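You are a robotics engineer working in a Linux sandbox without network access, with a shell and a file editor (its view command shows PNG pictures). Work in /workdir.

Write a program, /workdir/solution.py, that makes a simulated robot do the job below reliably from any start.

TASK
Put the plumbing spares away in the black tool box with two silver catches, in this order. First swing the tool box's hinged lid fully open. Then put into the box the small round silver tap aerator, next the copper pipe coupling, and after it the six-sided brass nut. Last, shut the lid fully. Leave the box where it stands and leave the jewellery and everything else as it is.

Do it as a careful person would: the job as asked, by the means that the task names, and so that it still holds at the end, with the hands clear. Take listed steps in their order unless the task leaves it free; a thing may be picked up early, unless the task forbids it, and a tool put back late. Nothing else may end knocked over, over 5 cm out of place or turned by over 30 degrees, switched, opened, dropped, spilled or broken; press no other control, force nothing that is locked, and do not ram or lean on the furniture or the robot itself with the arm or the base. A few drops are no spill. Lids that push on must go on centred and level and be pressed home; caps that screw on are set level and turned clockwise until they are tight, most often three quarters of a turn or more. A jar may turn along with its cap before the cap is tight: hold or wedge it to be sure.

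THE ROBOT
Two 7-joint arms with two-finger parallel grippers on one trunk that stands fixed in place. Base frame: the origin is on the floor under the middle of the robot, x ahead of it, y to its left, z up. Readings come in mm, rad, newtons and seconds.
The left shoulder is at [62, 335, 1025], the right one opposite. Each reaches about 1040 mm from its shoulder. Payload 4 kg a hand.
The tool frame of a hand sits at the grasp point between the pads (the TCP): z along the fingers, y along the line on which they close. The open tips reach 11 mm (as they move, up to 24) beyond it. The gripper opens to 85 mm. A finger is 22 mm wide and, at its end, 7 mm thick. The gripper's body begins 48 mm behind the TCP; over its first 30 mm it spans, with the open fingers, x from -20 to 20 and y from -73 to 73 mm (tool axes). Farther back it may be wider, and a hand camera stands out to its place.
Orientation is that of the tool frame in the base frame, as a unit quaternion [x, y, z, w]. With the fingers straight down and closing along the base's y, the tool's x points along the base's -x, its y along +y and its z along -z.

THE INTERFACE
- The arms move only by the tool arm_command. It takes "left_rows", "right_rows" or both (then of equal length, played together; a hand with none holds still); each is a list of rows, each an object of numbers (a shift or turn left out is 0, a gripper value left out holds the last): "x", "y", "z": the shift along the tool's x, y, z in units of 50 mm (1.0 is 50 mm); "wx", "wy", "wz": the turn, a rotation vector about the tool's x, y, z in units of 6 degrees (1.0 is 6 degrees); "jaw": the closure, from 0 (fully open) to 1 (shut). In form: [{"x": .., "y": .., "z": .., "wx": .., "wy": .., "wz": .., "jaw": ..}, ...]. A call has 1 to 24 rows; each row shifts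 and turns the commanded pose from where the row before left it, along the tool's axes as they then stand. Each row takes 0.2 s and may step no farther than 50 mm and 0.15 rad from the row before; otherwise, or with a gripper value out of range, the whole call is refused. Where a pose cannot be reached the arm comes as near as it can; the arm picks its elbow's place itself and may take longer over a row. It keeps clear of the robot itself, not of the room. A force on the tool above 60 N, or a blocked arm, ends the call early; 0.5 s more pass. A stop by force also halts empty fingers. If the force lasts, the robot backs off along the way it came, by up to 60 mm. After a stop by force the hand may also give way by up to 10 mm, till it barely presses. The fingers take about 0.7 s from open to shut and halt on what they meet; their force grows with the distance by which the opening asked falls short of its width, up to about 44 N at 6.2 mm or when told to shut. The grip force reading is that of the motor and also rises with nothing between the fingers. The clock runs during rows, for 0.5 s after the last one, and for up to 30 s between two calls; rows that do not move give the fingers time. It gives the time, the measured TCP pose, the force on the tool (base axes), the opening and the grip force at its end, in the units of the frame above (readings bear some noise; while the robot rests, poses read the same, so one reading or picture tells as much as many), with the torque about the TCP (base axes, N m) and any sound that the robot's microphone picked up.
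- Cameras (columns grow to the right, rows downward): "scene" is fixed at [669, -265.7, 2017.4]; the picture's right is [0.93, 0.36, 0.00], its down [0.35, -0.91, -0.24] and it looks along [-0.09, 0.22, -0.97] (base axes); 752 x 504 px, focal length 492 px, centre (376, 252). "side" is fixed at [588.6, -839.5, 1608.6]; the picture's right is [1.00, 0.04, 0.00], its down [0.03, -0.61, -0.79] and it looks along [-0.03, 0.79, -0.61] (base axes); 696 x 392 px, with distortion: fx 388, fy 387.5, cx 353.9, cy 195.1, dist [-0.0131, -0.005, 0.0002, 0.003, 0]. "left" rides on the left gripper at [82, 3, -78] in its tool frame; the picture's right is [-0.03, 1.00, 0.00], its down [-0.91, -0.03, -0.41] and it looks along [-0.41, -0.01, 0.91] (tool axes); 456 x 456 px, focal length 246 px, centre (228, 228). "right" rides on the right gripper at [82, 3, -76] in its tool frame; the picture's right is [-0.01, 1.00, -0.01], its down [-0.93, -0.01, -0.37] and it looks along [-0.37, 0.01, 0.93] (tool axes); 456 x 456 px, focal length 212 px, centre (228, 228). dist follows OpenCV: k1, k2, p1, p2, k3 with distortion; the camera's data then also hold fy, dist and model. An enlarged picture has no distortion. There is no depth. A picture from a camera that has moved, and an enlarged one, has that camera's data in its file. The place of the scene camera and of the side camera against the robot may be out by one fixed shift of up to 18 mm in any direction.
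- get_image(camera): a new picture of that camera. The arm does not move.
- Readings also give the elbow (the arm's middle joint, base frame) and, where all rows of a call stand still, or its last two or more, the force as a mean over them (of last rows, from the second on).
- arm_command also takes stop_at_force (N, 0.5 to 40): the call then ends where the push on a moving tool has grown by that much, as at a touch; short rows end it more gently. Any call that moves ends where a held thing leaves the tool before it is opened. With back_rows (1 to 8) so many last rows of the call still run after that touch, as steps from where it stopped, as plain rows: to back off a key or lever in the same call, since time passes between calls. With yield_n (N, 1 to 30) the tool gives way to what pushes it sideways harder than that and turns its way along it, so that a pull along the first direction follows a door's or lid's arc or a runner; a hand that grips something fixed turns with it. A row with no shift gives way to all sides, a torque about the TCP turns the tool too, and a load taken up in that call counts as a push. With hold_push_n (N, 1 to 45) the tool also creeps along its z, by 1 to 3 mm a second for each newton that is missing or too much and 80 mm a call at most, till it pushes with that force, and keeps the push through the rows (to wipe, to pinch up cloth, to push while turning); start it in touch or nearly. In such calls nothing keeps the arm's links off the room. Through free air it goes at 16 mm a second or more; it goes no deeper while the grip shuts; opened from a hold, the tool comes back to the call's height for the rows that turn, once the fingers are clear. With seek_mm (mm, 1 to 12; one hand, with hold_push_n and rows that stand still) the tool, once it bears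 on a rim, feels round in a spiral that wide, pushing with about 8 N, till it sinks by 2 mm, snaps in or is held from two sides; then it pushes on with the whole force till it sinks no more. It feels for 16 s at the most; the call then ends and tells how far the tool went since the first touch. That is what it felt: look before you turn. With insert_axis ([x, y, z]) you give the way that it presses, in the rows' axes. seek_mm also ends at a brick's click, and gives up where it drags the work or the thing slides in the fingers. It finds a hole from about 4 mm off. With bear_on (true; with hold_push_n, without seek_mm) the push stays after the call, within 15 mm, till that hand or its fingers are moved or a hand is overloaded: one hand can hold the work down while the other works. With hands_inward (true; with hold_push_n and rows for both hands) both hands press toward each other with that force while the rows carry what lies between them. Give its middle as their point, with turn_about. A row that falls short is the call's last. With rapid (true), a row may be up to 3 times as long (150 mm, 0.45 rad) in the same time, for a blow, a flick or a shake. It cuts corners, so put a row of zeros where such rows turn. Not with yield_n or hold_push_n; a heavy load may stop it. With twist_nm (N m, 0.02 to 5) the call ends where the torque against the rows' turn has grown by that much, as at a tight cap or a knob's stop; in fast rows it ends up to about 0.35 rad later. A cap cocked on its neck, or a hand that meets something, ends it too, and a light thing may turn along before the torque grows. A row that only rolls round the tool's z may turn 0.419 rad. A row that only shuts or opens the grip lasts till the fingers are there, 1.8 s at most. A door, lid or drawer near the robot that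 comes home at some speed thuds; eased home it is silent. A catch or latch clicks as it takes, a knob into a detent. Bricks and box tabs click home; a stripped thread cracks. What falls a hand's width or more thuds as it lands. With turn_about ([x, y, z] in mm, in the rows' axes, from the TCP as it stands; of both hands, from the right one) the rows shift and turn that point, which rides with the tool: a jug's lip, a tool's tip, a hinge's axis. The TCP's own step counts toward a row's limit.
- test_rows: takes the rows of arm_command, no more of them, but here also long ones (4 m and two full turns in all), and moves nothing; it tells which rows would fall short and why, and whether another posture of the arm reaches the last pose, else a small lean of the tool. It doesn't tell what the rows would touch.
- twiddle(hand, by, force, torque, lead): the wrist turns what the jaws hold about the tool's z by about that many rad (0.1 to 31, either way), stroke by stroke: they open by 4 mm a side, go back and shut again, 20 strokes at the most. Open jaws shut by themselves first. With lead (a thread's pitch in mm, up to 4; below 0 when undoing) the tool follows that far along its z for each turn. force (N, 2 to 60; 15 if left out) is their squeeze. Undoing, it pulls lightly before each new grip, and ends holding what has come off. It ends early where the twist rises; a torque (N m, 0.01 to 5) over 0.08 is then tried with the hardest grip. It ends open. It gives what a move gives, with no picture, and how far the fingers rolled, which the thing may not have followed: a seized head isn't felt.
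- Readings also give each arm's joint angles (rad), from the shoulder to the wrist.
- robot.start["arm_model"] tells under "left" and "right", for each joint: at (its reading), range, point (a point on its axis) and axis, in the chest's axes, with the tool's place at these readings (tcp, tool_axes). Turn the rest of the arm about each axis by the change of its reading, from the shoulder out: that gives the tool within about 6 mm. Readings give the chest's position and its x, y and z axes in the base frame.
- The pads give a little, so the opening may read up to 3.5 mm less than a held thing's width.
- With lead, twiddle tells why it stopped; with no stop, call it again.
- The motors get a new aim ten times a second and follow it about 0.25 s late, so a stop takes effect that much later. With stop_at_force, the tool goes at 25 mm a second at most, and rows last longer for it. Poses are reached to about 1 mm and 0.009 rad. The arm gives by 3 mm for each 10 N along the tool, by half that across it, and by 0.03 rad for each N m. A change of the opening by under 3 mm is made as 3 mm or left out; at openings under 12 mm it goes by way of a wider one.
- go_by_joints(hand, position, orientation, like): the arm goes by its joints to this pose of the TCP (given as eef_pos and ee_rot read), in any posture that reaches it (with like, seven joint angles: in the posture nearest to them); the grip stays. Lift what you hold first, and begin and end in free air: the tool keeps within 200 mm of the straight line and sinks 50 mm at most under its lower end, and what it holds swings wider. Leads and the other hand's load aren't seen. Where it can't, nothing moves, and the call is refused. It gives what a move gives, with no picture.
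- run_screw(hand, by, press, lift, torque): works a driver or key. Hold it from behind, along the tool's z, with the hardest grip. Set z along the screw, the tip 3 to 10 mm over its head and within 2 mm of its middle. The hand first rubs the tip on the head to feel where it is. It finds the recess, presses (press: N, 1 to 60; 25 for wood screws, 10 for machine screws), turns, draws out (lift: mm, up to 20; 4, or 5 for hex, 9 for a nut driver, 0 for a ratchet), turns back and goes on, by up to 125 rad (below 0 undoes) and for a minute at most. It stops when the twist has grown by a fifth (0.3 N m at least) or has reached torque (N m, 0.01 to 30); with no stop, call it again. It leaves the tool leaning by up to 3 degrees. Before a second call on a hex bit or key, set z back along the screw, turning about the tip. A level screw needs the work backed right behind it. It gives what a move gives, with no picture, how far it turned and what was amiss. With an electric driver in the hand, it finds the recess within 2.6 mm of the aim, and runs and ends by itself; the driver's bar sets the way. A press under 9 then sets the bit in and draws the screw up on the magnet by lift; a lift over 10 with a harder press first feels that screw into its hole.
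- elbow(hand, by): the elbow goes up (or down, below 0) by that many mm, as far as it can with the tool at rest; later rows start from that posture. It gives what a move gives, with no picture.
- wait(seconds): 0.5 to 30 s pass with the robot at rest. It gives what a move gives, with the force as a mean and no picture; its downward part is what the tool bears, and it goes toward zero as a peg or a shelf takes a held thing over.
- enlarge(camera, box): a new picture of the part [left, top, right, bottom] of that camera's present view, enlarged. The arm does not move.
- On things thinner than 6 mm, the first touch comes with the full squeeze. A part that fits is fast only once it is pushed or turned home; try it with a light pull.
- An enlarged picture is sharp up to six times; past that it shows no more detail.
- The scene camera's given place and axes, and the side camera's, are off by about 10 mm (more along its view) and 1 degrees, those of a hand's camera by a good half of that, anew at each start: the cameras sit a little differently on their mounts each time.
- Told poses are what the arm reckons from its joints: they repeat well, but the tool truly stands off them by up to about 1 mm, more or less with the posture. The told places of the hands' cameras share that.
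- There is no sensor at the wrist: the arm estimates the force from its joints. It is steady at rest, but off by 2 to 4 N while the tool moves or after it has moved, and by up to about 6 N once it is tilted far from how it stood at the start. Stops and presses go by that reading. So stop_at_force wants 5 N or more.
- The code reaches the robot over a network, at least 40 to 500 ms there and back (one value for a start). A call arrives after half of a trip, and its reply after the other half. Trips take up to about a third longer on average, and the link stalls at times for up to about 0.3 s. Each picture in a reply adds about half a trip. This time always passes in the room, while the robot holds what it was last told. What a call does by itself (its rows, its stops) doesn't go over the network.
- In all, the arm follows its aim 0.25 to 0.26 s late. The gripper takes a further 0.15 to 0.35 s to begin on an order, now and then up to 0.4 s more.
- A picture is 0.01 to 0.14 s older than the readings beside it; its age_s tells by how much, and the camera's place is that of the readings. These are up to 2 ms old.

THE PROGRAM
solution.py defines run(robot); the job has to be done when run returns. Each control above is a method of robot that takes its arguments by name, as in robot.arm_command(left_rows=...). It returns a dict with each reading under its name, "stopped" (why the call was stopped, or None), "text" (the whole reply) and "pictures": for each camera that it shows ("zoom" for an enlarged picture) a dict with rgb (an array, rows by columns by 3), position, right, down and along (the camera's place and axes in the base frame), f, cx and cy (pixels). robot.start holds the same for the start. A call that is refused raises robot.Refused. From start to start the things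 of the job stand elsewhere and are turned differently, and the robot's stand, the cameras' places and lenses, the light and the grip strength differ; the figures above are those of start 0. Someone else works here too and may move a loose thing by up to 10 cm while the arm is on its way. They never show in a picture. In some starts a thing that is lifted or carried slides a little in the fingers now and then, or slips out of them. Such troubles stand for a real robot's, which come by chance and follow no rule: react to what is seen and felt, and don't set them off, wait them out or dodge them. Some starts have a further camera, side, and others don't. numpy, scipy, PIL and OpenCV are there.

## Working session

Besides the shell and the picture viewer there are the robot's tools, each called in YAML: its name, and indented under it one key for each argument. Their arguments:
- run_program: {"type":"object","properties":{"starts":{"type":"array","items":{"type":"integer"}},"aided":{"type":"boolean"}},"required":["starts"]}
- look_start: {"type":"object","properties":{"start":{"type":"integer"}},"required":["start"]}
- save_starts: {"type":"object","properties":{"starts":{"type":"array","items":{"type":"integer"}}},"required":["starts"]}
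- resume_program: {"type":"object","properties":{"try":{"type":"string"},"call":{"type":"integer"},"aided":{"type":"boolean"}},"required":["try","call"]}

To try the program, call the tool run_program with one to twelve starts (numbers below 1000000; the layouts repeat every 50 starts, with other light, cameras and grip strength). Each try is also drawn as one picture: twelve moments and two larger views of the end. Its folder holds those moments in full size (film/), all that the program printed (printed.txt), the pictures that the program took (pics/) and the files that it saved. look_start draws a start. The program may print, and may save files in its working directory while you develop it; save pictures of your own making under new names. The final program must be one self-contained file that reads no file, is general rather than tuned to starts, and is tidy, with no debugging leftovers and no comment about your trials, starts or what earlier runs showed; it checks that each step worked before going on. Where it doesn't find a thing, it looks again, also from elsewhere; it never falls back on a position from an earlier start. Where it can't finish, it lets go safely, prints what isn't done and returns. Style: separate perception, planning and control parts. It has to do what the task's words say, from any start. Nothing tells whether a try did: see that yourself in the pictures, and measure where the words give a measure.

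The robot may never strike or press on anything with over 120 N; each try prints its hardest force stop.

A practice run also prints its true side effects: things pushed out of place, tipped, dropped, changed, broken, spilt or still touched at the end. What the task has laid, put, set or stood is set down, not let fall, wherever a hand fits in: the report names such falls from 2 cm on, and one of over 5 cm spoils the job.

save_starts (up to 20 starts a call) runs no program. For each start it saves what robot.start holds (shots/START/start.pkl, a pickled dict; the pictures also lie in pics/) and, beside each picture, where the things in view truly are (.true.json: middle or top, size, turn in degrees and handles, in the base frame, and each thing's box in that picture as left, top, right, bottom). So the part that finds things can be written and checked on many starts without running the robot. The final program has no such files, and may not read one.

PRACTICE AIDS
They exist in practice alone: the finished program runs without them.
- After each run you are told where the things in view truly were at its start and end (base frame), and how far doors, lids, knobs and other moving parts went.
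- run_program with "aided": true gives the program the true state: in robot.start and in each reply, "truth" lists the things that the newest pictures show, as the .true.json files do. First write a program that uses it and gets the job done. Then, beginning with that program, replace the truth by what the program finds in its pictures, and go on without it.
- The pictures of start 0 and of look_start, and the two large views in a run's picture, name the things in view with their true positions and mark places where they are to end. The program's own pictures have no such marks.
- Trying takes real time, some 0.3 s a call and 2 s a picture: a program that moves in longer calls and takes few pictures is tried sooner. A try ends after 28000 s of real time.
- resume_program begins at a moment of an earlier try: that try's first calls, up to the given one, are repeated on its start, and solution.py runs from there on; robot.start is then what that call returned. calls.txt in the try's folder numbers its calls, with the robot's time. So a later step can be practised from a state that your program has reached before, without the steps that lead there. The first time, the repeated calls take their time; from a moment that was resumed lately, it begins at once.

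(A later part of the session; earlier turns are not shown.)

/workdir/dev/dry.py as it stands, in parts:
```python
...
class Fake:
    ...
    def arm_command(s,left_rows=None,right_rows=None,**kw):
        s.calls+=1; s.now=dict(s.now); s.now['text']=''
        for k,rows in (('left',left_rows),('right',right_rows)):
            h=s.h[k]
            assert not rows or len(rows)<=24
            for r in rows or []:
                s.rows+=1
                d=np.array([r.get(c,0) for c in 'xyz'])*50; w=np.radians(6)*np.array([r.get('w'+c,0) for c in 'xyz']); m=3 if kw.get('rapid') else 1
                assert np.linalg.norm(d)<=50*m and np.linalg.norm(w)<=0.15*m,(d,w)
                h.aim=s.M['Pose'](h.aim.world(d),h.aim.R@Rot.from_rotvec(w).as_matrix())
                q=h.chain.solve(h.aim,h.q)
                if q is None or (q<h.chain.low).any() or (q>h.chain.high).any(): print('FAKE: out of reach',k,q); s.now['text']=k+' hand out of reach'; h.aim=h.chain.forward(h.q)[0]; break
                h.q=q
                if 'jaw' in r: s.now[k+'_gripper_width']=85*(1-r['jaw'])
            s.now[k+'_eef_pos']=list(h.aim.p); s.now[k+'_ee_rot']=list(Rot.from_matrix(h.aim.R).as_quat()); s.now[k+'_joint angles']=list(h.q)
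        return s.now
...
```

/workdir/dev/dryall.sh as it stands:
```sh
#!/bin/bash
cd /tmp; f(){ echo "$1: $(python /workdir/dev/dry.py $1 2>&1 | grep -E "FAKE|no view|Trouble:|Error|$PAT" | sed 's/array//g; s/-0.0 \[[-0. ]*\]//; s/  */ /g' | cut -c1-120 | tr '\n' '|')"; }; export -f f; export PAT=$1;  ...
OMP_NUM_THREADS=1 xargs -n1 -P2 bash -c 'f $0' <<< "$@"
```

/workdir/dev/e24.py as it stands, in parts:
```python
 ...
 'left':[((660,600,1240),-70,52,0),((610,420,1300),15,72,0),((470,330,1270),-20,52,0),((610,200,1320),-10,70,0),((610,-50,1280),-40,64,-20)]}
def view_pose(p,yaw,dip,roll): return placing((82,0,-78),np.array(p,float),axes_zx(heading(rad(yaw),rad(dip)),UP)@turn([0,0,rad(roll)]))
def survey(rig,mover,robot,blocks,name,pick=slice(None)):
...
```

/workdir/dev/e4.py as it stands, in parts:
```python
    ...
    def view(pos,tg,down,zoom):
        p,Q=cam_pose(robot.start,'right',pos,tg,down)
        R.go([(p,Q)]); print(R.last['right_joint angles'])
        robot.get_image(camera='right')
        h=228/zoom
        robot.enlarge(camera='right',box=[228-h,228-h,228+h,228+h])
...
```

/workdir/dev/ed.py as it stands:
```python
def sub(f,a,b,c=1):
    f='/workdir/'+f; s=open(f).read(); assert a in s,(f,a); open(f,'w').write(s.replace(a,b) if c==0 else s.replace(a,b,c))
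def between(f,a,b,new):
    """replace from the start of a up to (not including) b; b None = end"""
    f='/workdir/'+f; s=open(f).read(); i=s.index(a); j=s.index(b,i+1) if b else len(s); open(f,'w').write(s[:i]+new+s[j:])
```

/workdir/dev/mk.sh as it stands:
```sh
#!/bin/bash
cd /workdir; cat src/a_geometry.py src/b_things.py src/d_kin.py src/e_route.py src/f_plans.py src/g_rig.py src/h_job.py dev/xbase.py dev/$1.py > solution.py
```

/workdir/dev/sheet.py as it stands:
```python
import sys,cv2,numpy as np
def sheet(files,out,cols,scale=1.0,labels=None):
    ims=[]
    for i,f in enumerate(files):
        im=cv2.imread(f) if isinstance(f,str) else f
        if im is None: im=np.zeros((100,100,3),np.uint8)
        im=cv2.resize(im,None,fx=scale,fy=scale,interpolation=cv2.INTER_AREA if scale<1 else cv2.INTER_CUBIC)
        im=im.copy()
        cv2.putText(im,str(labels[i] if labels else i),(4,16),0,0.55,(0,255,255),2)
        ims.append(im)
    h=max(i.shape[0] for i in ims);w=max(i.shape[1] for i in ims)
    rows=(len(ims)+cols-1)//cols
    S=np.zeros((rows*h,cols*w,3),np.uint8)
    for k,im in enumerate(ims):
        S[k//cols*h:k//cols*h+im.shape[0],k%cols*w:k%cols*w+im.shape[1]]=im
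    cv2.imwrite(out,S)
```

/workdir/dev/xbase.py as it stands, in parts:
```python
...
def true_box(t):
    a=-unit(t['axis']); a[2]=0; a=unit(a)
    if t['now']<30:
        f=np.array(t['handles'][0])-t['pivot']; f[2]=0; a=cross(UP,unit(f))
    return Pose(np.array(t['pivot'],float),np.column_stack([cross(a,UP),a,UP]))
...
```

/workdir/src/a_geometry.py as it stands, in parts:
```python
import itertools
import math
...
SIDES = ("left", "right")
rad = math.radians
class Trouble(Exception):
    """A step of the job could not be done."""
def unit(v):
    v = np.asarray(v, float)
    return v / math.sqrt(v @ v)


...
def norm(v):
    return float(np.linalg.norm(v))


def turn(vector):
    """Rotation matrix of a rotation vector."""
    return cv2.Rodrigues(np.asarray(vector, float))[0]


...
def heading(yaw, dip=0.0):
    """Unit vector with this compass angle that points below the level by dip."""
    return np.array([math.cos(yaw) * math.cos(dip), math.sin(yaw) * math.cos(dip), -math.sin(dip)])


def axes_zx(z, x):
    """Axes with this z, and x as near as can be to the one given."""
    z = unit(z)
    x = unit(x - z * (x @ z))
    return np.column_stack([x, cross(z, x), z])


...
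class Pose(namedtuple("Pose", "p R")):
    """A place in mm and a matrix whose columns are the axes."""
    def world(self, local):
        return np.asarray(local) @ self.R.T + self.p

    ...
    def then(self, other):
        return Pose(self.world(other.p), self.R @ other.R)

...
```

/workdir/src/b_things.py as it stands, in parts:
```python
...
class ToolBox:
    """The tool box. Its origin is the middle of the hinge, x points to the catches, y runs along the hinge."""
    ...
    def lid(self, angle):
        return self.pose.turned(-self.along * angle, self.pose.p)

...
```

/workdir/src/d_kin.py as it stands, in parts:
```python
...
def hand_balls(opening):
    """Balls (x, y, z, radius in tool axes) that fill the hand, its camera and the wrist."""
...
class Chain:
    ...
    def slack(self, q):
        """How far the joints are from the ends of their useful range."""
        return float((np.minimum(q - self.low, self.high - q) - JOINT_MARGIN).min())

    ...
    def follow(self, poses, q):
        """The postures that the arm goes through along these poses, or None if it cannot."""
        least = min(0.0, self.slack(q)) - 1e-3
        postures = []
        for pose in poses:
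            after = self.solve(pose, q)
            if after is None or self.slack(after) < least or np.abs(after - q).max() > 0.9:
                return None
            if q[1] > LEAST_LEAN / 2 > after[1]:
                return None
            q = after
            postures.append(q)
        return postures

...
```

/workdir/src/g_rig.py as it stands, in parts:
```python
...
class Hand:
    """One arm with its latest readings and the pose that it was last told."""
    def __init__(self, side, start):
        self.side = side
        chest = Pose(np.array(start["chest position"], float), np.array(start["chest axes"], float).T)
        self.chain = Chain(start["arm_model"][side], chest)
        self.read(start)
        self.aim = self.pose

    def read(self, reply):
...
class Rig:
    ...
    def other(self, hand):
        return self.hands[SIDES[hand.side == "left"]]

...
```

```bash
cd /workdir/dev && python - <<'EOF'
from ed import *
sub('src/d_kin.py','''        least = min(0.0, self.slack(q)) - 1e-3
        postures = []
        for pose in poses:
''','''        first = self.slack(q)
        postures = []
        for i, pose in enumerate(poses):
            least = min(0.0, first + 0.005 * (i - 1))
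''')
sub('dev/dry.py','(q<h.chain.low).any() or (q>h.chain.high).any()','(q<h.chain.low-.015).any() or (q>h.chain.high+.015).any()')
between('dev/e24.py','VIEWS=','def view_pose','''VIEWS={'right':[((600,-400,1270),-10,72,0),((720,-360,1240),65,62,0),((620,-190,1300),15,72,0),((550,-70,1200),35,52,0),((600,50,1300),35,66,20)],
 'left':[((660,560,1200),-60,54,0),((620,420,1300),15,72,0),((580,230,1200),-15,52,0),((620,200,1320),-10,70,0),((610,-50,1280),-40,64,-20)]}
''')
EOF
./mk.sh e24; cd /tmp; time /workdir/dev/dryall.sh 'STOP' 0 1 2 9 19 22 7 24| cut -c1-220
```

```text
0: no view left (580, 230, 1200)|no view left (580, 230, 1200)|
1: no view left (580, 230, 1200)|no view right (550, -70, 1200)|
2: no view left (580, 230, 1200)|no view left (580, 230, 1200)|
9: no view left (580, 230, 1200)|no view left (580, 230, 1200)|
19: no view left (580, 230, 1200)|
22: no view left (580, 230, 1200)|
7: no view left (580, 230, 1200)|no view left (580, 230, 1200)|
24: no view left (580, 230, 1200)|
real	0m16.269s
user	0m31.300s
sys	0m0.310s
```

```bash
cd /workdir/dev && sed -i 's/((580,230,1200),-15,52,0)/((600,200,1215),-15,56,0)/' e24.py && ./mk.sh e24 && ./dryall.sh STOP 0 1
```

```text
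0: 
1: no view left (600, 200, 1215)|no view right (550, -70, 1200)|
```

run_program:
  starts: [51,79,57,65,50,66]
  aided: true

```text
start 51: the program ran to its end; ended at 266 s after 120 calls; force stops 0; side effects: none; picture: runs/035_start51/film.png
truly, at the start (base frame, mm): tool box lid middle [726.0, -33.0, 982.0], turned to -0.0 degrees (shut 0.0, open 105.0); scaled tap aerator middle [782.0, -435.0, 825.0], turned 42.0 degrees; copper coupling middle [866.0, -148.0, 825.0], turned 2.0 degrees; brass union nut middle [691.0, -268.0, 822.0], turned -123.0 degrees
truly, at the end (base frame, mm): tool box lid middle [733.0, -33.0, 982.0], turned to -0.0 degrees (shut 0.0, open 105.0); scaled tap aerator middle [782.0, -435.0, 825.0], turned 42.0 degrees; tool box top [732.0, -33.0, 819.0], turned 89.0 degrees; copper coupling middle [866.0, -148.0, 825.0], turned 2.0 degrees; brass union nut middle [691.0, -268.0, 822.0], turned -123.0 degrees
truly, parts that move: tool box lid turns from 0 (shut) to 105 (open) degrees: -0 at the start, -0 to 105 on the way, -0 at the end; ultrasonic cleaner start button slides from 0 (shut) to 2 (open) mm: -0 at the start, -0 to -0 on the way, -0 at the end; weekly pill box Thursday lid turns from 0 (shut) to 110 (open) degrees: 19.7 at the start, 19.7 to 19.7 on the way, 19.7 at the end; weekly pill box Tuesday lid turns from 0 (shut) to 110 (open) degrees: -0 at the start, -0 to -0 on the way, -0 at the end; weekly pill box Wednesday lid turns from 0 (shut) to 110 (open) degrees: -0 at the start, -0 to -0 on the way, -0 at the end; weekly pill box Monday lid turns from 0 (shut) to 110 (open) degrees: -0 at the start, -0 to -0 on the way, -0 at the end; weekly pill box Friday lid turns from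 0 (shut) to 110 (open) degrees: -0 at the start, -0 to -0 on the way, -0 at the end; weekly pill box Saturday lid turns from 0 (shut) to 110 (open) degrees: -0 at the start, -0 to -0 on the way, -0 at the end
wedge -0.0 [0. 0. 0.] [125. 199.  -1.] [([0.15, -0.74, -0.66], ()), ([0.02, 0.74, -0.67], (1,))]
-25 0 1.0 [193.3 h2.1 P21 z5] [196.5 h6.0 P23 z10]
UNLATCH True
clamped 3.9 [1. 0. 0.] [array([ 0.15, -0.97, -0.2 ]), array([ 0.37,  0.91, -0.2 ])] 165
swung 103.2 [1. 0. 0.]
free 105.0 [1. 0. 0.]
no view left (600, 200, 1215)
no view right (550, -70, 1200)
clamped 104.2 [1. 0. 0.] [array([ 0.15, -0.97, -0.2 ]), array([ 0.37,  0.91, -0.2 ])] 165
swung 1.7 [ 6. -1.  0.]
free 2.3 [ 6. -1.  0.]
press 1.8 [ 6. -1.  0.] 2 7.36 [ 0.4 -0.4  5.4]
press 0.8 [ 6. -1.  0.] 7 9.760000000000002 [ 1.2 -0.4  2.4]
press -0.0 [ 6. -1.  0.] 12 11.32 [ 2.2 -0.4  0.8] heard: click

start 79: the program ran to its end; ended at 242 s after 131 calls; force stops 0; side effects: none; picture: runs/035_start79/film.png
truly, at the start (base frame, mm): tool box lid middle [710.0, 134.0, 983.0], turned to -0.0 degrees (shut 0.0, open 105.0); scaled tap aerator middle [726.0, -181.0, 827.0], turned 77.0 degrees; copper coupling middle [596.0, -296.0, 826.0], turned -144.0 degrees; brass union nut middle [888.0, -35.0, 823.0], turned -85.0 degrees
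truly, at the end (base frame, mm): tool box lid middle [718.0, 138.0, 984.0], turned to -0.0 degrees (shut 0.0, open 105.0); scaled tap aerator middle [726.0, -181.0, 827.0], turned 77.0 degrees; tool box top [719.0, 138.0, 821.0], turned -92.0 degrees; copper coupling middle [596.0, -296.0, 826.0], turned -144.0 degrees; brass union nut middle [888.0, -35.0, 823.0], turned -85.0 degrees
truly, parts that move: tool box lid turns from 0 (shut) to 105 (open) degrees: -0 at the start, -0 to 105 on the way, -0 at the end; weekly pill box Monday lid turns from 0 (shut) to 110 (open) degrees: 20.8 at the start, 13.8 to 20.8 on the way, 13.8 at the end; weekly pill box Thursday lid turns from 0 (shut) to 110 (open) degrees: 20.8 at the start, -0 to 20.8 on the way, -0 at the end; weekly pill box Tuesday lid turns from 0 (shut) to 110 (open) degrees: -0 at the start, -0 to -0 on the way, -0 at the end; weekly pill box Wednesday lid turns from 0 (shut) to 110 (open) degrees: -0 at the start, -0 to -0 on the way, -0 at the end; weekly pill box Friday lid turns from 0 (shut) to 110 (open) degrees: -0 at the start, -0 to -0 on the way, -0 at the end; wax warmer dial turns from 0 (shut) to 100 (open) degrees: 0 at the start, 0 to 0 on the way, 0 at the end; weekly pill box Saturday lid turns from 0 (shut) to 110 (open) degrees: 16.5 at the start, 16.5 to 16.5 on the way, 16.5 at the end
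wedge -0.0 [ 0. -0.  0.] [ 174. -199.   -1.] [([-0.05, -0.74, -0.67], (-1,)), ([0.05, 0.74, -0.67], (1, -1))]
-22 0 1.0 [195.9 h6.4 P21 z8] [191.9 h3.3 P25 z9]
STOP 102 ['stopped in row 3 (left hand): the held thing left the tool; the commanded pose is now the measured o'] [([654.0, 359.0, 954.0], [-1.0, 2.0, -2.0]), ([629.0, -79.0, 955.0], [1.0, -5.0, 2.0])]
UNLATCH True
clamped 4.1 [-3. -2.  0.] [array([ 0.6 , -0.78, -0.16]), array([ 0.39,  0.9 , -0.2 ])] 165
swung 105.0 [-4. -1.  0.]
free 105.0 [-4. -1.  0.]
clamped 105.0 [-6. -1.  0.] [array([ 0.6 , -0.78, -0.16]), array([ 0.39,  0.9 , -0.2 ])] 165
swung -0.0 [-2. -5.  0.] heard: click
free -0.0 [-1. -5.  0.]
press -0.0 [-1. -5.  0.] 2 5.3100000000000005 [-0.4  0.2  1.3]
press -0.0 [-1. -5.  0.] 7 11.52 [-0.4  0.2  1.2]
press -0.0 [-1. -5.  0.] 12 17.93 [-0.4  0.2  1.1]
press -0.0 [-1. -5.  0.] 17 24.61 [-0.4  0.2  1.1]
press -0.0 [-1. -5.  0.] 22 31.209999999999997 [-0.5  0.2  1.1]

start 57: the program ran to its end; ended at 244 s after 118 calls; force stops 0; side effects: none; picture: runs/035_start57/film.png
truly, at the start (base frame, mm): tool box lid middle [621.0, 361.0, 984.0], turned to -0.0 degrees (shut 0.0, open 105.0); scaled tap aerator middle [589.0, 66.0, 827.0], turned -79.0 degrees; copper coupling middle [698.0, 160.0, 826.0], turned -26.0 degrees; brass union nut middle [773.0, -58.0, 823.0], turned 12.0 degrees; weekly pill box Monday lid middle [631.0, -373.0, 839.0], turned to -0.0 degrees (shut 0.0, open 110.0); weekly pill box Tuesday lid middle [628.0, -399.0, 839.0], turned to -0.0 degrees (shut 0.0, open 110.0); weekly pill box Wednesday lid middle [625.0, -425.0, 839.0], turned to -0.0 degrees (shut 0.0, open 110.0); weekly pill box Thursday lid middle [623.0, -451.0, 845.0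], turned to 18.9 degrees (shut 0.0, open 110.0); weekly pill box Sunday lid middle [670.0, -315.0, 846.0], turned to 19.9 degrees (shut 0.0, open 110.0); weekly pill box Saturday lid middle [663.0, -290.0, 839.0], turned to -0.0 degrees (shut 0.0, open 110.0); weekly pill box Friday lid middle [657.0, -265.0, 839.0], turned to -0.0 degrees (shut 0.0, open 110.0); weekly pill box Thursday lid middle [651.0, -240.0, 839.0], turned to -0.0 degrees (shut 0.0, open 110.0); weekly pill box Wednesday lid middle [647.0, -214.0, 844.0], turned to 15.4 degrees (shut 0.0, open 110.0); weekly pill box Friday lid middle [618.0, -476.0, 839.0], turned to -0.0 degrees (shut 0.0, open 110.0); weekly pill box middle [623.0, -451.0, 827.0], turned -97.0 degrees; weekly pill box Saturday lid middle [617.0, -502.0, 846.0], turned to 20.6 degrees (shut 0.0, open 110.0)
truly, at the end (base frame, mm): tool box lid middle [620.0, 363.0, 984.0], turned to -0.0 degrees (shut 0.0, open 105.0); scaled tap aerator middle [589.0, 66.0, 827.0], turned -79.0 degrees; copper coupling middle [698.0, 160.0, 826.0], turned -26.0 degrees; brass union nut middle [773.0, -58.0, 823.0], turned 12.0 degrees
truly, parts that move: tool box lid turns from 0 (shut) to 105 (open) degrees: -0 at the start, -0 to 105 on the way, -0 at the end; weekly pill box Monday lid turns from 0 (shut) to 110 (open) degrees: -0 at the start, -0 to -0 on the way, -0 at the end; weekly pill box Tuesday lid turns from 0 (shut) to 110 (open) degrees: -0 at the start, -0 to -0 on the way, -0 at the end; weekly pill box Wednesday lid turns from 0 (shut) to 110 (open) degrees: -0 at the start, -0 to -0 on the way, -0 at the end; weekly pill box Thursday lid turns from 0 (shut) to 110 (open) degrees: 18.9 at the start, 18.9 to 18.9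 on the way, 18.9 at the end; weekly pill box Sunday lid turns from 0 (shut) to 110 (open) degrees: 19.9 at the start, -0 to 19.9 on the way, 19.9 at the end; weekly pill box Saturday lid turns from 0 (shut) to 110 (open) degrees: -0 at the start, -0 to -0 on the way, -0 at the end; weekly pill box Friday lid turns from 0 (shut) to 110 (open) degrees: -0 at the start, -0 to -0 on the way, -0 at the end
wedge -0.0 [0. 0. 0.] [211.  65.  -1.] [([0.01, -0.74, -0.67], (-1,)), ([-0.01, 0.74, -0.67], ())]
-20 0 1.0 [205.2 h3.6 P20 z5] [-5.1 h-0.3 P23 z1]
UNLATCH True
gripped 2.3 [0. 0. 0.] left 22.0 [ 0.   -0.56 -0.83]
swung 104.8 [-0.  1.  0.] 22.0 [-0.5   4.44  1.74]
free 105.0 [-0.  1.  0.]
no view left (600, 200, 1215)
gripped 105.0 [-0.  1.  0.] left 22.0 [ 0.   -0.67 -0.74]
swung 1.7 [2. 2. 0.] 22.0 [-2.79 -4.31  6.  ]
free 2.4 [3. 3. 0.]
press 0.7 [3. 3. 0.] 2 8.41 [-0.   1.2  2.8] heard: click

start 65: the program ran to its end; ended at 255 s after 130 calls; force stops 0; side effects: none; picture: runs/035_start65/film.png
truly, at the start (base frame, mm): tool box lid middle [714.0, 102.0, 982.0], turned to -0.0 degrees (shut 0.0, open 105.0); scaled tap aerator middle [760.0, -156.0, 826.0], turned -131.0 degrees; copper coupling middle [632.0, -224.0, 825.0], turned 82.0 degrees; brass union nut middle [812.0, -260.0, 822.0], turned -129.0 degrees
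truly, at the end (base frame, mm): tool box lid middle [722.0, 96.0, 983.0], turned to -0.0 degrees (shut 0.0, open 105.0); scaled tap aerator middle [760.0, -156.0, 826.0], turned -131.0 degrees; tool box top [721.0, 95.0, 820.0], turned 119.0 degrees; copper coupling middle [632.0, -224.0, 825.0], turned 82.0 degrees; brass union nut middle [812.0, -260.0, 822.0], turned -129.0 degrees
truly, parts that move: tool box lid turns from 0 (shut) to 105 (open) degrees: -0 at the start, -0 to 105 on the way, -0 at the end; wax warmer dial turns from 0 (shut) to 100 (open) degrees: 0 at the start, 0 to 0 on the way, 0 at the end; ultrasonic cleaner lid turns from 0 (shut) to 100 (open) degrees: -0 at the start, -0 to -0 on the way, -0 at the end; weekly pill box Monday lid turns from 0 (shut) to 110 (open) degrees: -0 at the start, -0 to -0 on the way, -0 at the end; weekly pill box Tuesday lid turns from 0 (shut) to 110 (open) degrees: -0 at the start, -0 to -0 on the way, -0 at the end; weekly pill box Wednesday lid turns from 0 (shut) to 110 (open) degrees: -0 at the start, -0 to -0 on the way, -0 at the end; weekly pill box Thursday lid turns from 0 (shut) to 110 (open) degrees: 19.8 at the start, 19.8 to 19.8 on the way, 19.8 at the end; weekly pill box Wednesday lid turns from 0 (shut) to 110 (open) degrees: -0 at the start, -0 to -0 on the way, -0 at the end
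wedge -0.0 [0. 0. 0.] [174. 199.  -1.] [([0.39, -0.63, -0.67], (1, -1)), ([0.4, 0.81, -0.43], ())]
-27 0 1.0 [191.8 h2.2 P25 z4] [203.3 h6.3 P25 z6]
STOP 106 ['stopped in row 7 (left hand): the held thing left the tool; the commanded pose is now the measured o'] [([666.0, 326.0, 951.0], [-2.0, 2.0, 2.0]), ([876.0, -64.0, 951.0], [2.0, -0.0, 0.0])]
-27 0 2.0 [190.7 h2.5 P1 z1] [203.1 h4.8 P2 z-2] stopped in row 7 (left hand): the held thing left the tool; the commanded pose is now the measured o
UNLATCH False
clamped 4.3 [ 1. -1.  0.] [array([ 0.5 , -0.84, -0.21]), array([ 0.34,  0.93, -0.13])] 165
swung 105.0 [-2. -7.  0.]
free 105.0 [-2. -7.  0.]
clamped 105.0 [-0. -8.  0.] [array([ 0.5 , -0.84, -0.21]), array([ 0.34,  0.93, -0.13])] 165
swung -0.0 [ 3. -2.  0.] heard: click
free -0.0 [ 3. -2.  0.]
press -0.0 [ 3. -2.  0.] 2 4.819999999999999 [-0.1  0.8  0.6]
press -0.0 [ 3. -2.  0.] 7 11.31 [-0.1  0.8  0.6]
press -0.0 [ 3. -2.  0.] 12 17.63 [-0.1  0.8  0.6]
press -0.0 [ 3. -2.  0.] 17 23.69 [-0.1  0.7  0.5]
press -0.0 [ 3. -2.  0.] 22 30.04 [-0.1  0.7  0.4]

start 50: the program ran to its end; ended at 251 s after 127 calls; force stops 0; side effects: none; picture: runs/035_start50/film.png
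truly, at the start (base frame, mm): tool box lid middle [782.0, 195.0, 979.0], turned to -0.0 degrees (shut 0.0, open 105.0); scaled tap aerator middle [710.0, -377.0, 822.0], turned 83.0 degrees; copper coupling middle [663.0, -232.0, 821.0], turned 115.0 degrees; brass union nut middle [637.0, -38.0, 818.0], turned -108.0 degrees
truly, at the end (base frame, mm): tool box lid middle [784.0, 189.0, 979.0], turned to -0.0 degrees (shut 0.0, open 105.0); scaled tap aerator middle [710.0, -377.0, 822.0], turned 83.0 degrees; tool box top [784.0, 190.0, 816.0], turned 10.0 degrees; copper coupling middle [663.0, -232.0, 821.0], turned 115.0 degrees; brass union nut middle [637.0, -38.0, 818.0], turned -108.0 degrees
truly, parts that move: tool box lid turns from 0 (shut) to 105 (open) degrees: -0 at the start, -0 to 105 on the way, -0 at the end; wax warmer dial turns from 0 (shut) to 100 (open) degrees: 0 at the start, 0 to 0 on the way, 0 at the end; weekly pill box Monday lid turns from 0 (shut) to 110 (open) degrees: 16.4 at the start, -0 to 16.4 on the way, 16.4 at the end; weekly pill box Tuesday lid turns from 0 (shut) to 110 (open) degrees: -0 at the start, -0 to -0 on the way, -0 at the end; weekly pill box Wednesday lid turns from 0 (shut) to 110 (open) degrees: -0 at the start, -0 to -0 on the way, -0 at the end; weekly pill box Thursday lid turns from 0 (shut) to 110 (open) degrees: -0 at the start, -0 to -0 on the way, -0 at the end; weekly pill box Friday lid turns from 0 (shut) to 110 (open) degrees: 18.9 at the start, 18.9 to 18.9 on the way, 18.9 at the end; weekly pill box Saturday lid turns from 0 (shut) to 110 (open) degrees: 15.1 at the start, 15.1 to 15.1 on the way, 15.1 at the end
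wedge -0.0 [0. 0. 0.] [   2. -160.   -1.] [([0.11, -0.73, -0.67], ()), ([-0.11, 0.73, -0.67], (1, -1))]
-23 0 1.0 [-3.5 h-1.0 P26 z-2] [206.5 h6.9 P25 z10]
-23 0 2.0 [-4.2 h-1.0 P25 z-2] [205.1 h4.9 P22 z7]
UNLATCH True
gripped 2.3 [0. 0. 0.] left 21.8 [ 0.    0.77 -0.64]
swung 104.3 [-2.  0.  0.] 21.8 [-0.39 -0.04 -0.12]
free 105.0 [-2.  0.  0.]
gripped 104.7 [-2.  1.  0.] left 21.8 [ 0.    0.77 -0.64]
swung 2.1 [4. 0. 0.] 22.2 [-2.36  4.17  1.86]
free 2.4 [5. 0. 0.]
press 1.8 [5. 0. 0.] 2 8.809999999999999 [-0.2 -0.   5.2]
press 0.1 [5. 0. 0.] 7 10.54 [ 0.  -1.7  0.8] heard: click

start 66: the program ran to its end; ended at 270 s after 132 calls; force stops 0; side effects: none; picture: runs/035_start66/film.png
truly, at the start (base frame, mm): tool box lid middle [757.0, 153.0, 981.0], turned to -0.0 degrees (shut 0.0, open 105.0); scaled tap aerator middle [639.0, -123.0, 824.0], turned 169.0 degrees; copper coupling middle [572.0, -212.0, 824.0], turned 105.0 degrees; brass union nut middle [565.0, 84.0, 821.0], turned -120.0 degrees
truly, at the end (base frame, mm): tool box lid middle [738.0, 140.0, 981.0], turned to -0.0 degrees (shut 0.0, open 105.0); scaled tap aerator middle [639.0, -123.0, 824.0], turned 169.0 degrees; tool box top [739.0, 140.0, 818.0], turned -88.0 degrees; copper coupling middle [572.0, -212.0, 824.0], turned 105.0 degrees; brass union nut middle [565.0, 84.0, 821.0], turned -120.0 degrees
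truly, parts that move: tool box lid turns from 0 (shut) to 105 (open) degrees: -0 at the start, -0 to 105 on the way, -0 at the end; wax warmer dial turns from 0 (shut) to 100 (open) degrees: 0 at the start, 0 to 0 on the way, 0 at the end; weekly pill box Monday lid turns from 0 (shut) to 110 (open) degrees: -0 at the start, -0 to -0 on the way, -0 at the end; weekly pill box Tuesday lid turns from 0 (shut) to 110 (open) degrees: 20.9 at the start, 18.3 to 20.9 on the way, 20.9 at the end; weekly pill box Wednesday lid turns from 0 (shut) to 110 (open) degrees: -0 at the start, -0 to -0 on the way, -0 at the end; weekly pill box Thursday lid turns from 0 (shut) to 110 (open) degrees: -0 at the start, -0 to -0 on the way, -0 at the end; weekly pill box Wednesday lid turns from 0 (shut) to 110 (open) degrees: 21 at the start, 21 to 21 on the way, 21 at the end; weekly pill box Thursday lid turns from 0 (shut) to 110 (open) degrees: -0 at the start, -0 to -0 on the way, -0 at the end
wedge -0.0 [0. 0. 0.] [ 174. -199.   -1.] [([0.17, -0.72, -0.67], (1, -1)), ([0.0, 0.75, -0.66], ())]
-25 0 1.0 [192.4 h5.3 P25 z7] [195.8 h3.4 P22 z5]
STOP 104 ['stopped in row 6 (left hand): the held thing left the tool; the commanded pose is now the measured o'] [([641.0, 356.0, 951.0], [2.0, -0.0, -2.0]), ([748.0, -83.0, 950.0], [1.0, 1.0, 2.0])]
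UNLATCH True
clamped 3.4 [-2.  0.  0.] [array([ 0.68, -0.71, -0.18]), array([ 0.6 ,  0.79, -0.13])] 140
swung 100.8 [20. -1.  0.]
free 105.0 [23. -0.  0.]
clamped 105.0 [23. -2.  0.] [array([ 0.68, -0.71, -0.18]), array([ 0.6 ,  0.79, -0.13])] 140
STOP 225 ['heard: click', 'stopped in row 23 (left hand): the arm was blocked (hand on something outside); the commanded pose i'] [([686.0, 347.0, 1006.0], [0.0, -0.0, 2.0]), ([773.0, -55.0, 1006.0], [0.0, -2.0, 2.0])]
swung -0.0 [25. 27.  0.] heard: click stopped in row 23 (left hand): the arm was blocked (hand on something outside); the commanded pose i
free -0.0 [25. 27.  0.]
press -0.0 [25. 27.  0.] 2 4.63 [-0.5  0.4  0.4]
press -0.0 [25. 27.  0.] 7 11.92 [-0.4  0.4  0.3]
press -0.0 [25. 27.  0.] 12 18.55 [-0.4  0.4  0.3]
press -0.0 [25. 27.  0.] 17 25.25 [-0.5  0.4  0.3]
press -0.0 [25. 27.  0.] 22 31.720000000000002 [-0.4  0.4  0.2]
```

```bash
cd /workdir && mkdir -p data && for d in runs/035_*; do n=${d##*start}; cp $d/shut.pkl data/${n}_shut.pkl; cp $d/open.pkl data/${n}_open.pkl; done
cat > src/c1_views.py <<'EOF'
# ----------------------------------------------------------------------------
# Perception: pictures and cameras
# ----------------------------------------------------------------------------


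def blur(image, sigma):
    return cv2.GaussianBlur(np.asarray(image, np.float32), (0, 0), sigma)


def disc(radius):
    return cv2.getStructuringElement(cv2.MORPH_ELLIPSE, (2 * round(radius) + 1,) * 2)


def grow(mask, radius):
    return cv2.dilate(mask.astype(np.uint8), disc(radius)) > 0


def shrink(mask, radius):
    return cv2.erode(mask.astype(np.uint8), disc(radius)) > 0


class Grid:
    """A level raster over the worktop; its rows run along x and its columns along y."""

    def __init__(self, low, high, step):
        self.low, self.step = np.array(low, float), step
        self.xy = np.stack(np.meshgrid(*(np.arange(a, b, step) for a, b in zip(low, high)), indexing="ij"), axis=-1)
        self.shape = self.xy.shape[:2]

    def at(self, z):
        return np.dstack([self.xy, np.broadcast_to(z, self.shape)]).astype(np.float32)

    def place(self, index):
        return self.low + np.asarray(index) * self.step

    def index(self, xy):
        return (np.asarray(xy) - self.low) / self.step


class Camera:
    """A camera, with the correction that turns its told pose into its true one."""

    def __init__(self, name):
        self.name, self.error = name, np.zeros(6)
        self.spread = np.repeat((5.0, 0.008) if name in SIDES else (18.0, 0.018), 3)

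    def correct(self, told, error=None):
        error = (self.error if error is None else error) * self.spread
        return told.then(Pose(error[:3], turn(error[3:])))


class View:
    """One picture. `balls` are the parts of the robot that may hide things in it."""

    def __init__(self, camera, picture, balls):
        self.camera, self.rgb = camera, np.ascontiguousarray(picture["rgb"])
        self.told = Pose(np.array(picture["position"], float), axes_zx(picture["along"], np.array(picture["right"], float)))
        self.focal = np.array([picture["f"], picture.get("fy", picture["f"])], np.float32)
        self.centre = np.array([picture["cx"], picture["cy"]], np.float32) - 0.5
        self.bend = picture.get("dist")
        self.clear = np.ones(self.rgb.shape[:2], np.uint8)
        ring = np.array([heading(a) for a in np.arange(12) * math.pi / 6])
        for *middle, radius in balls:
            sight = middle - self.told.p
            rim = middle + ring @ axes_zx(sight, self.told.R[:, 0]).T * (radius * 1.1 + 0.03 * norm(sight))
            if self.told.local(rim)[:, 2].min() > 4:
                cv2.fillConvexPoly(self.clear, self.project(rim).astype(np.int32), 0)

    @property
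    def pose(self):
        return self.camera.correct(self.told)

    def project(self, points):
        local = self.pose.local(points).astype(np.float32)
        flat = local[..., :2] / np.maximum(local[..., 2:], 1.0)
        if self.bend is not None:
            r2 = np.minimum((flat * flat).sum(axis=-1, keepdims=True), 2.0)
            flat = flat * (1 + r2 * (self.bend[0] + r2 * self.bend[1]))
        return (self.centre + self.focal * flat).astype(np.float32)

    def warp(self, points, *images):
        """What the images show at this two-dimensional array of points, and where they show anything."""
        pixels = self.project(points)
        shown = [cv2.remap(image, pixels, None, cv2.INTER_LINEAR, borderMode=cv2.BORDER_REPLICATE) for image in images]
        return *shown, cv2.remap(self.clear, pixels, None, cv2.INTER_NEAREST) > 0

    @functools.cached_property
    def tone(self):
        """Logarithmic brightness, in which a contrast is the same in light and in shade."""
        return np.log(self.rgb.mean(axis=2, dtype=np.float32) + 8)


WORK_AREA = ((380, -620), (1080, 720))


class Speckle:
    """The grain of the worktop as one view shows it, laid flat."""

    GRID = Grid(*WORK_AREA, 2.0)

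    def __init__(self, view, z):
        self.view, self.z = view, z
        tone, self.seen = view.warp(self.GRID.at(z), view.tone)
        grain = blur(tone, 0.8) - blur(tone, 2.5)
        self.grain = grain / np.sqrt(blur(grain * grain, 4) + 1e-5) * self.seen

    def matches(self, other, reach, half=16):
        """Pairs of sight lines, each in its camera's frame, that meet the same patch of grain."""
        both, pairs = shrink(self.seen & other.seen, half / 2), []
        span = round(reach / self.GRID.step)
        padded = np.pad(other.grain, span)
        for i, j in itertools.product(*(range(half, n - half, 24) for n in self.GRID.shape)):
            if both[i, j]:
                fit = cv2.matchTemplate(padded[i - half:i + half + 2 * span, j - half:j + half + 2 * span],
                                        self.grain[i - half:i + half, j - half:j + half], cv2.TM_CCORR_NORMED)
                peak = lone_peak(fit)
                if peak is not None:
                    pairs.append([[*self.GRID.place((i, j)), self.z], [*self.GRID.place(peak - span + (i, j)), self.z]])
        pairs = np.reshape(pairs, (-1, 2, 3))
        return self.view.pose.local(pairs[:, 0]), other.view.pose.local(pairs[:, 1])


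def lone_peak(fit):
    """The place of a clear and sharp maximum, finer than a cell, or None."""
    i, j = np.unravel_index(fit.argmax(), fit.shape)
    if fit[i, j] < 0.4 or not (2 < i < fit.shape[0] - 3 and 2 < j < fit.shape[1] - 3):
        return None
    rest = fit.copy()
    rest[i - 2:i + 3, j - 2:j + 3] = 0
    if rest.max() > 0.7 * fit[i, j]:
        return None
    return np.array([k + (a - c) / (2 * (a - 2 * b + c)) for k, (a, b, c) in ((i, fit[i - 1:i + 2, j]), (j, fit[i, j - 1:j + 2]))])


def calibrate(views, z):
    """Corrects the cameras so that all views agree on the worktop's grain, and returns the worktop's height."""
    cameras = list({view.camera: None for view in views})

    def misfit(x, links):
        poses = {view: view.camera.correct(view.told, x[1:].reshape(-1, 6)[cameras.index(view.camera)]) for view in views}
        gaps = []
        for pair, sights in links:
            rays = [sight @ poses[view].R.T for view, sight in zip(pair, sights)]
            a, b = (poses[view].p + ray * (x[0] - poses[view].p[2]) / ray[:, 2:] for view, ray in zip(pair, rays))
            gaps.append((a - b)[:, :2].ravel())
        return np.concatenate(gaps)

    x = np.r_[z, np.ravel([camera.error for camera in cameras])]
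    for reach in (44, 12):
        links = []
        for a, b in itertools.combinations([Speckle(view, x[0]) for view in views], 2):
            fixed = not {a.view.camera.name, b.view.camera.name} <= set(SIDES)
            links.append(((a.view, b.view), a.matches(b, reach * (2 if fixed else 1))))
        if sum(len(sights[0]) for _, sights in links) < 60:
            raise Trouble("the cameras do not show the worktop")
        weight = 1.0
        for scale in (10, 4, 2, 1, 1):
            x = optimize.least_squares(lambda x: np.r_[misfit(x, links) * weight * 0.3, x[1:]], x, max_nfev=4).x
            weight = 1 / (1 + (misfit(x, links) / scale / 2) ** 2)
        for camera, error in zip(cameras, x[1:].reshape(-1, 6)):
            camera.error = error
        DEBUG('calib', len(weight) // 2, np.median(np.abs(misfit(x, links))), (weight < .3).mean(), sum(len(s[0]) for p, s in links if p[0].camera.name == 'scene'))
    return float(x[0])


EOF
sed -i 's/^import itertools/import functools\nimport itertools/' src/a_geometry.py
cat > dev/P.py <<'EOF'
"""loads all src pieces + data helpers"""
import glob,pickle,time,sys,os
from sheet import sheet
VERB=[0]
def DEBUG(*a):
    if VERB[0]: print(*[round(float(x),2) if isinstance(x,(float,np.floating)) else x for x in a])
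for _f in sorted(glob.glob('/workdir/src/*.py')): exec(compile(open(_f).read(),_f,'exec'))
exec(open('/workdir/dev/xbase.py').read())
STARTS=sorted(int(os.path.basename(f).split('_')[0]) for f in glob.glob('/workdir/data/*_shut.pkl'))
def load(n,kind='shut',cams=None):
    D=pickle.load(open(f'/workdir/data/{n}_{kind}.pkl','rb')); cams=cams or {k:Camera(k) for k in ('scene','left','right')}
    H={k:Hand(k,D['start']) for k in SIDES}; T={}; V=[]
    for s in D['shots']:
        balls=np.vstack([H[k].chain.balls(s['qs'][k],hand_balls(85)) for k in SIDES])
        V.append(View(cams[s['side']],s['pic'],balls))
        for t in s['truth'] or []: T[t['name']]=t
    return V,T,cams,H
def calibrated(n,kind='shut'):
    f=f'/workdir/data/{n}_cal.pkl'
    if not os.path.exists(f):
        V,T,cams,H=load(n); z=calibrate(V,810.); pickle.dump((z,{k:c.error for k,c in cams.items()}),open(f,'wb'))
    z,E=pickle.load(open(f,'rb')); V,T,cams,H=load(n,kind)
    for k in E: cams[k].error=E[k]
    return V,T,z,H
def tbox(T):
    B=true_box(T['tool box lid']); c=B.world([106.5,0,0]); return ToolBox(c[0],c[1],math.atan2(B.R[1,0],B.R[0,0]),B.p[2]-124)
def show(a): 
    a=np.asarray(a)
    if a.dtype==bool: a=a*255
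    a=np.clip(a,0,255).astype(np.uint8)[::-1,::-1]
    return np.ascontiguousarray(a[:,:,::-1] if a.ndim==3 else np.dstack([a]*3))
EOF
sed -i 's#cat src/a_geometry.py.*src/h_job.py#cat src/*.py#' dev/mk.sh
cd dev; cat > t.py <<'EOF'
from P import *
VERB[0]=1
for n in STARTS:
    V,T,cams,H=load(n); t=time.time(); z=calibrate(V,810.)
    print(n,'z %.1f true %.1f'%(z,tbox(T).worktop),'%.1fs'%(time.time()-t),*[(c.error*c.spread*[1,1,1,57,57,57]).round(1) for c in cams.values()])
print(pickle.load(open('../data/50_shut.pkl','rb'))['shots'][1]['pic']['right'], T['brass union nut'])
sheet([(v.rgb*(0.4+0.6*v.clear[...,None])+[60,0,0]*(1-v.clear[...,None])).clip(0,255).astype(np.uint8)[:,:,::-1] for v in V[1:]],'../view/s.png',5,0.8)
EOF
python t.py
```

```text
calib 2416 0.14 0.01 637
calib 2530 0.13 0.0 660
50 z 811.1 true 812.0 2.7s [-3.6  7.8 -0.6  0.7 -0.2  0.3] [ 2.9  1.2  5.8  0.2  0.2 -0.3] [ 2.  -5.7 -5.3  0.2  0.1 -0.1]
calib 1903 0.39 0.02 484
calib 1881 0.35 0.01 490
51 z 815.8 true 816.0 2.6s [-8.1  4.5 21.1 -0.2 -0.1  0.3] [ 2.3  8.9  5.7  0.1  0.7 -0.4] [-2.   4.1  2.7 -0.6  0.3 -0. ]
calib 3380 0.13 0.0 853
calib 3349 0.11 0.0 854
57 z 817.6 true 817.0 3.0s [-3.6 -4.8  2.5 -0.1  0.1  0.1] [-3.1  0.4  3.2  0.   0.6  0.2] [-9.1 -0.4 -3.2 -0.2  0.1  0.2]
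calib 2013 0.34 0.01 548
calib 2077 0.3 0.0 562
65 z 814.1 true 816.0 2.8s [-0.4  4.2 16.9 -0.8 -0.1 -0.5] [-2.8 -7.9  5.9  0.   0.4  0.3] [-1.1  7.4 -5.7 -0.2 -0.  -0.6]
calib 2351 0.18 0.01 625
calib 2359 0.16 0.0 653
66 z 815.2 true 815.0 2.4s [-8.  -0.1 10.8  0.   0.3 -0.2] [-3.6  2.   7.5  0.3  0.   0.4] [-0.2 -1.9  7.2  0.  -0.5  0.1]
calib 1816 0.18 0.01 585
calib 1786 0.15 0.0 578
79 z 816.2 true 817.0 2.4s [ 1.6 -5.4  1.1 -1.2 -0.2 -0.3] [  3.8 -10.   -1.4  -0.1  -0.8  -0.6] [ 1.2 -4.3 -2.  -0.5 -0.2  0.2]
[-0.82 -0.58 -0.02] {'name': 'brass union nut', 'centre': [888.0, -35.0, 823.0], 'size': [28.0, 24.0, 13.0], 'yaw': -85.0, 'tilt': 0, 'foot_top_z': [817.0, 830.0]}
```

View /workdir/view/s.png

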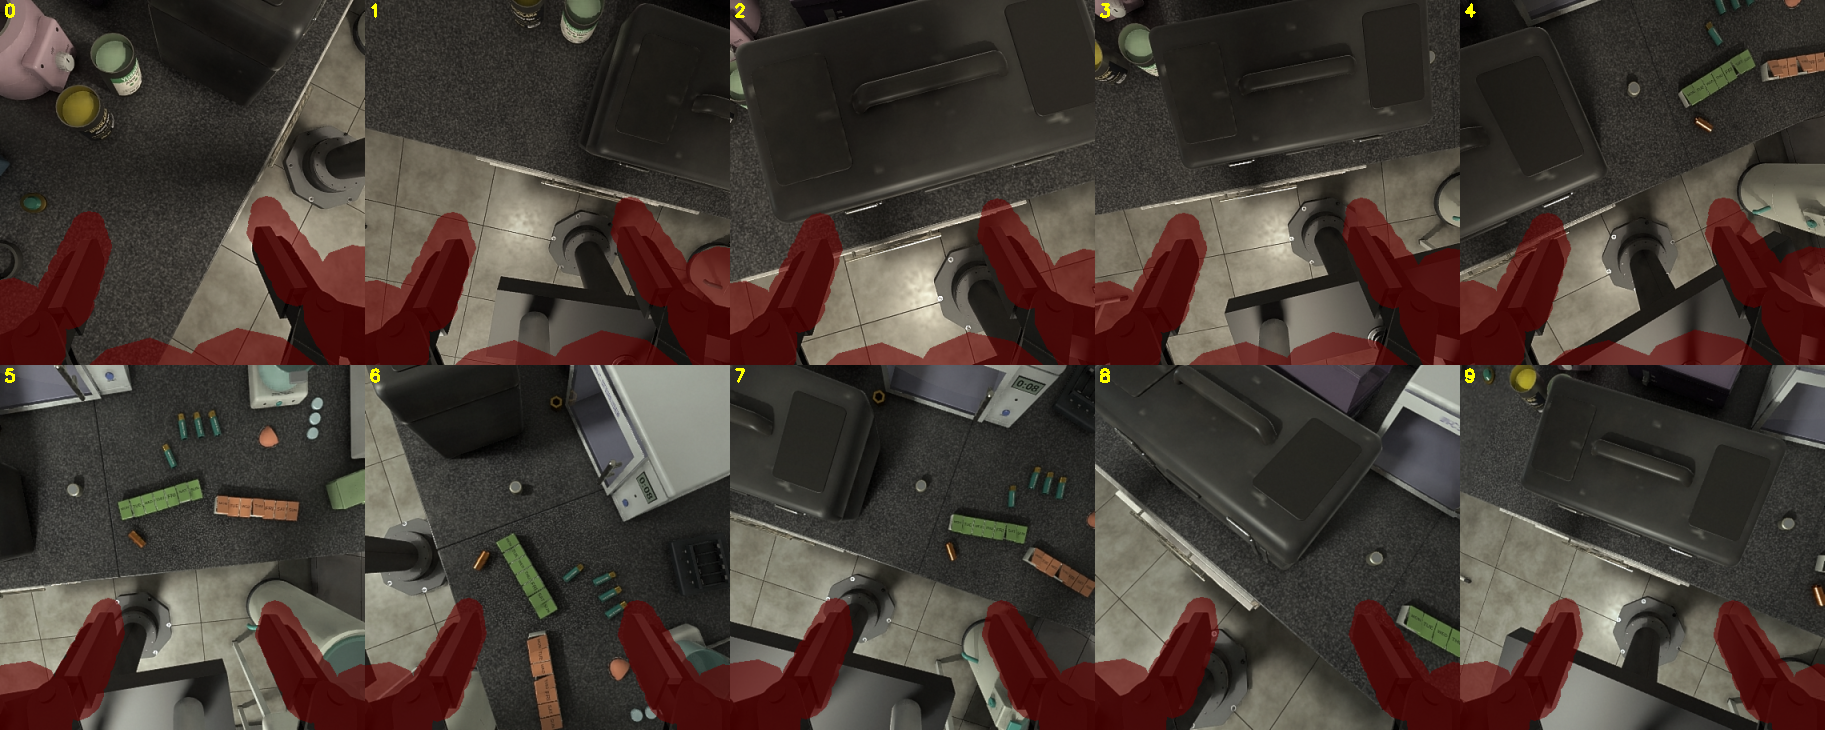

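```bash
cd /workdir/dev; cat > t.py <<'EOF'
from P import *
def face(kind,fn,ur,vr,normal,angle=None):
    u=np.arange(*ur,0.5); v=np.arange(*vr,0.5); U,W=np.meshgrid(u,v); L=np.dstack(np.broadcast_arrays(*fn(U,W)))
    S=np.zeros(U.shape);G=S.copy();N=S+1e-6
    for n in STARTS:
        V,T,z,H=calibrated(n,kind); b=tbox(T)
        if kind=='open' and n==66: continue
        F=b.pose if angle is None else b.lid(angle); P=F.world(L)
        for w in V:
            if unit(w.pose.p-P.mean((0,1)))@(F.R@normal)<0.35: continue
            t,ok=w.warp(P,w.tone); 
            if ok.mean()<0.2: continue
            g=np.hypot(*np.gradient(blur(t,1))); S+=(t-np.median(t[ok]))*ok; G+=np.minimum(g,0.05)*ok; N+=ok
    out=[]
    for im in (128+S/N*200,G/N*6000):
        im=np.dstack([im.clip(0,255).astype(np.uint8)]*3).copy()
        for a in range(-200,260,20):
            if ur[0]<a<ur[1]: cv2.line(im,(int((a-ur[0])*2),0),(int((a-ur[0])*2),14 if a%100==0 else 6),(0,255,0))
            if vr[0]<a<vr[1]: cv2.line(im,(0,int((a-vr[0])*2)),(14 if a%100==0 else 6,int((a-vr[0])*2)),(0,255,0))
        out.append(im)
    return out
ims=face('shut',lambda s,r:(r,s,54),(-220,220),(-20,230),np.array([0,0,1.]))
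ims+=face('open',lambda s,r:(r,s,-2),(-220,220),(-20,230),np.array([0,0,1.]))
ims+=face('open',lambda s,r:(r,s,0),(-220,220),(-20,230),np.array([0,0,-1.]),rad(105))
sheet(ims,'../view/s.png',2,1)
EOF
python t.py
```

```text
(no output)
```

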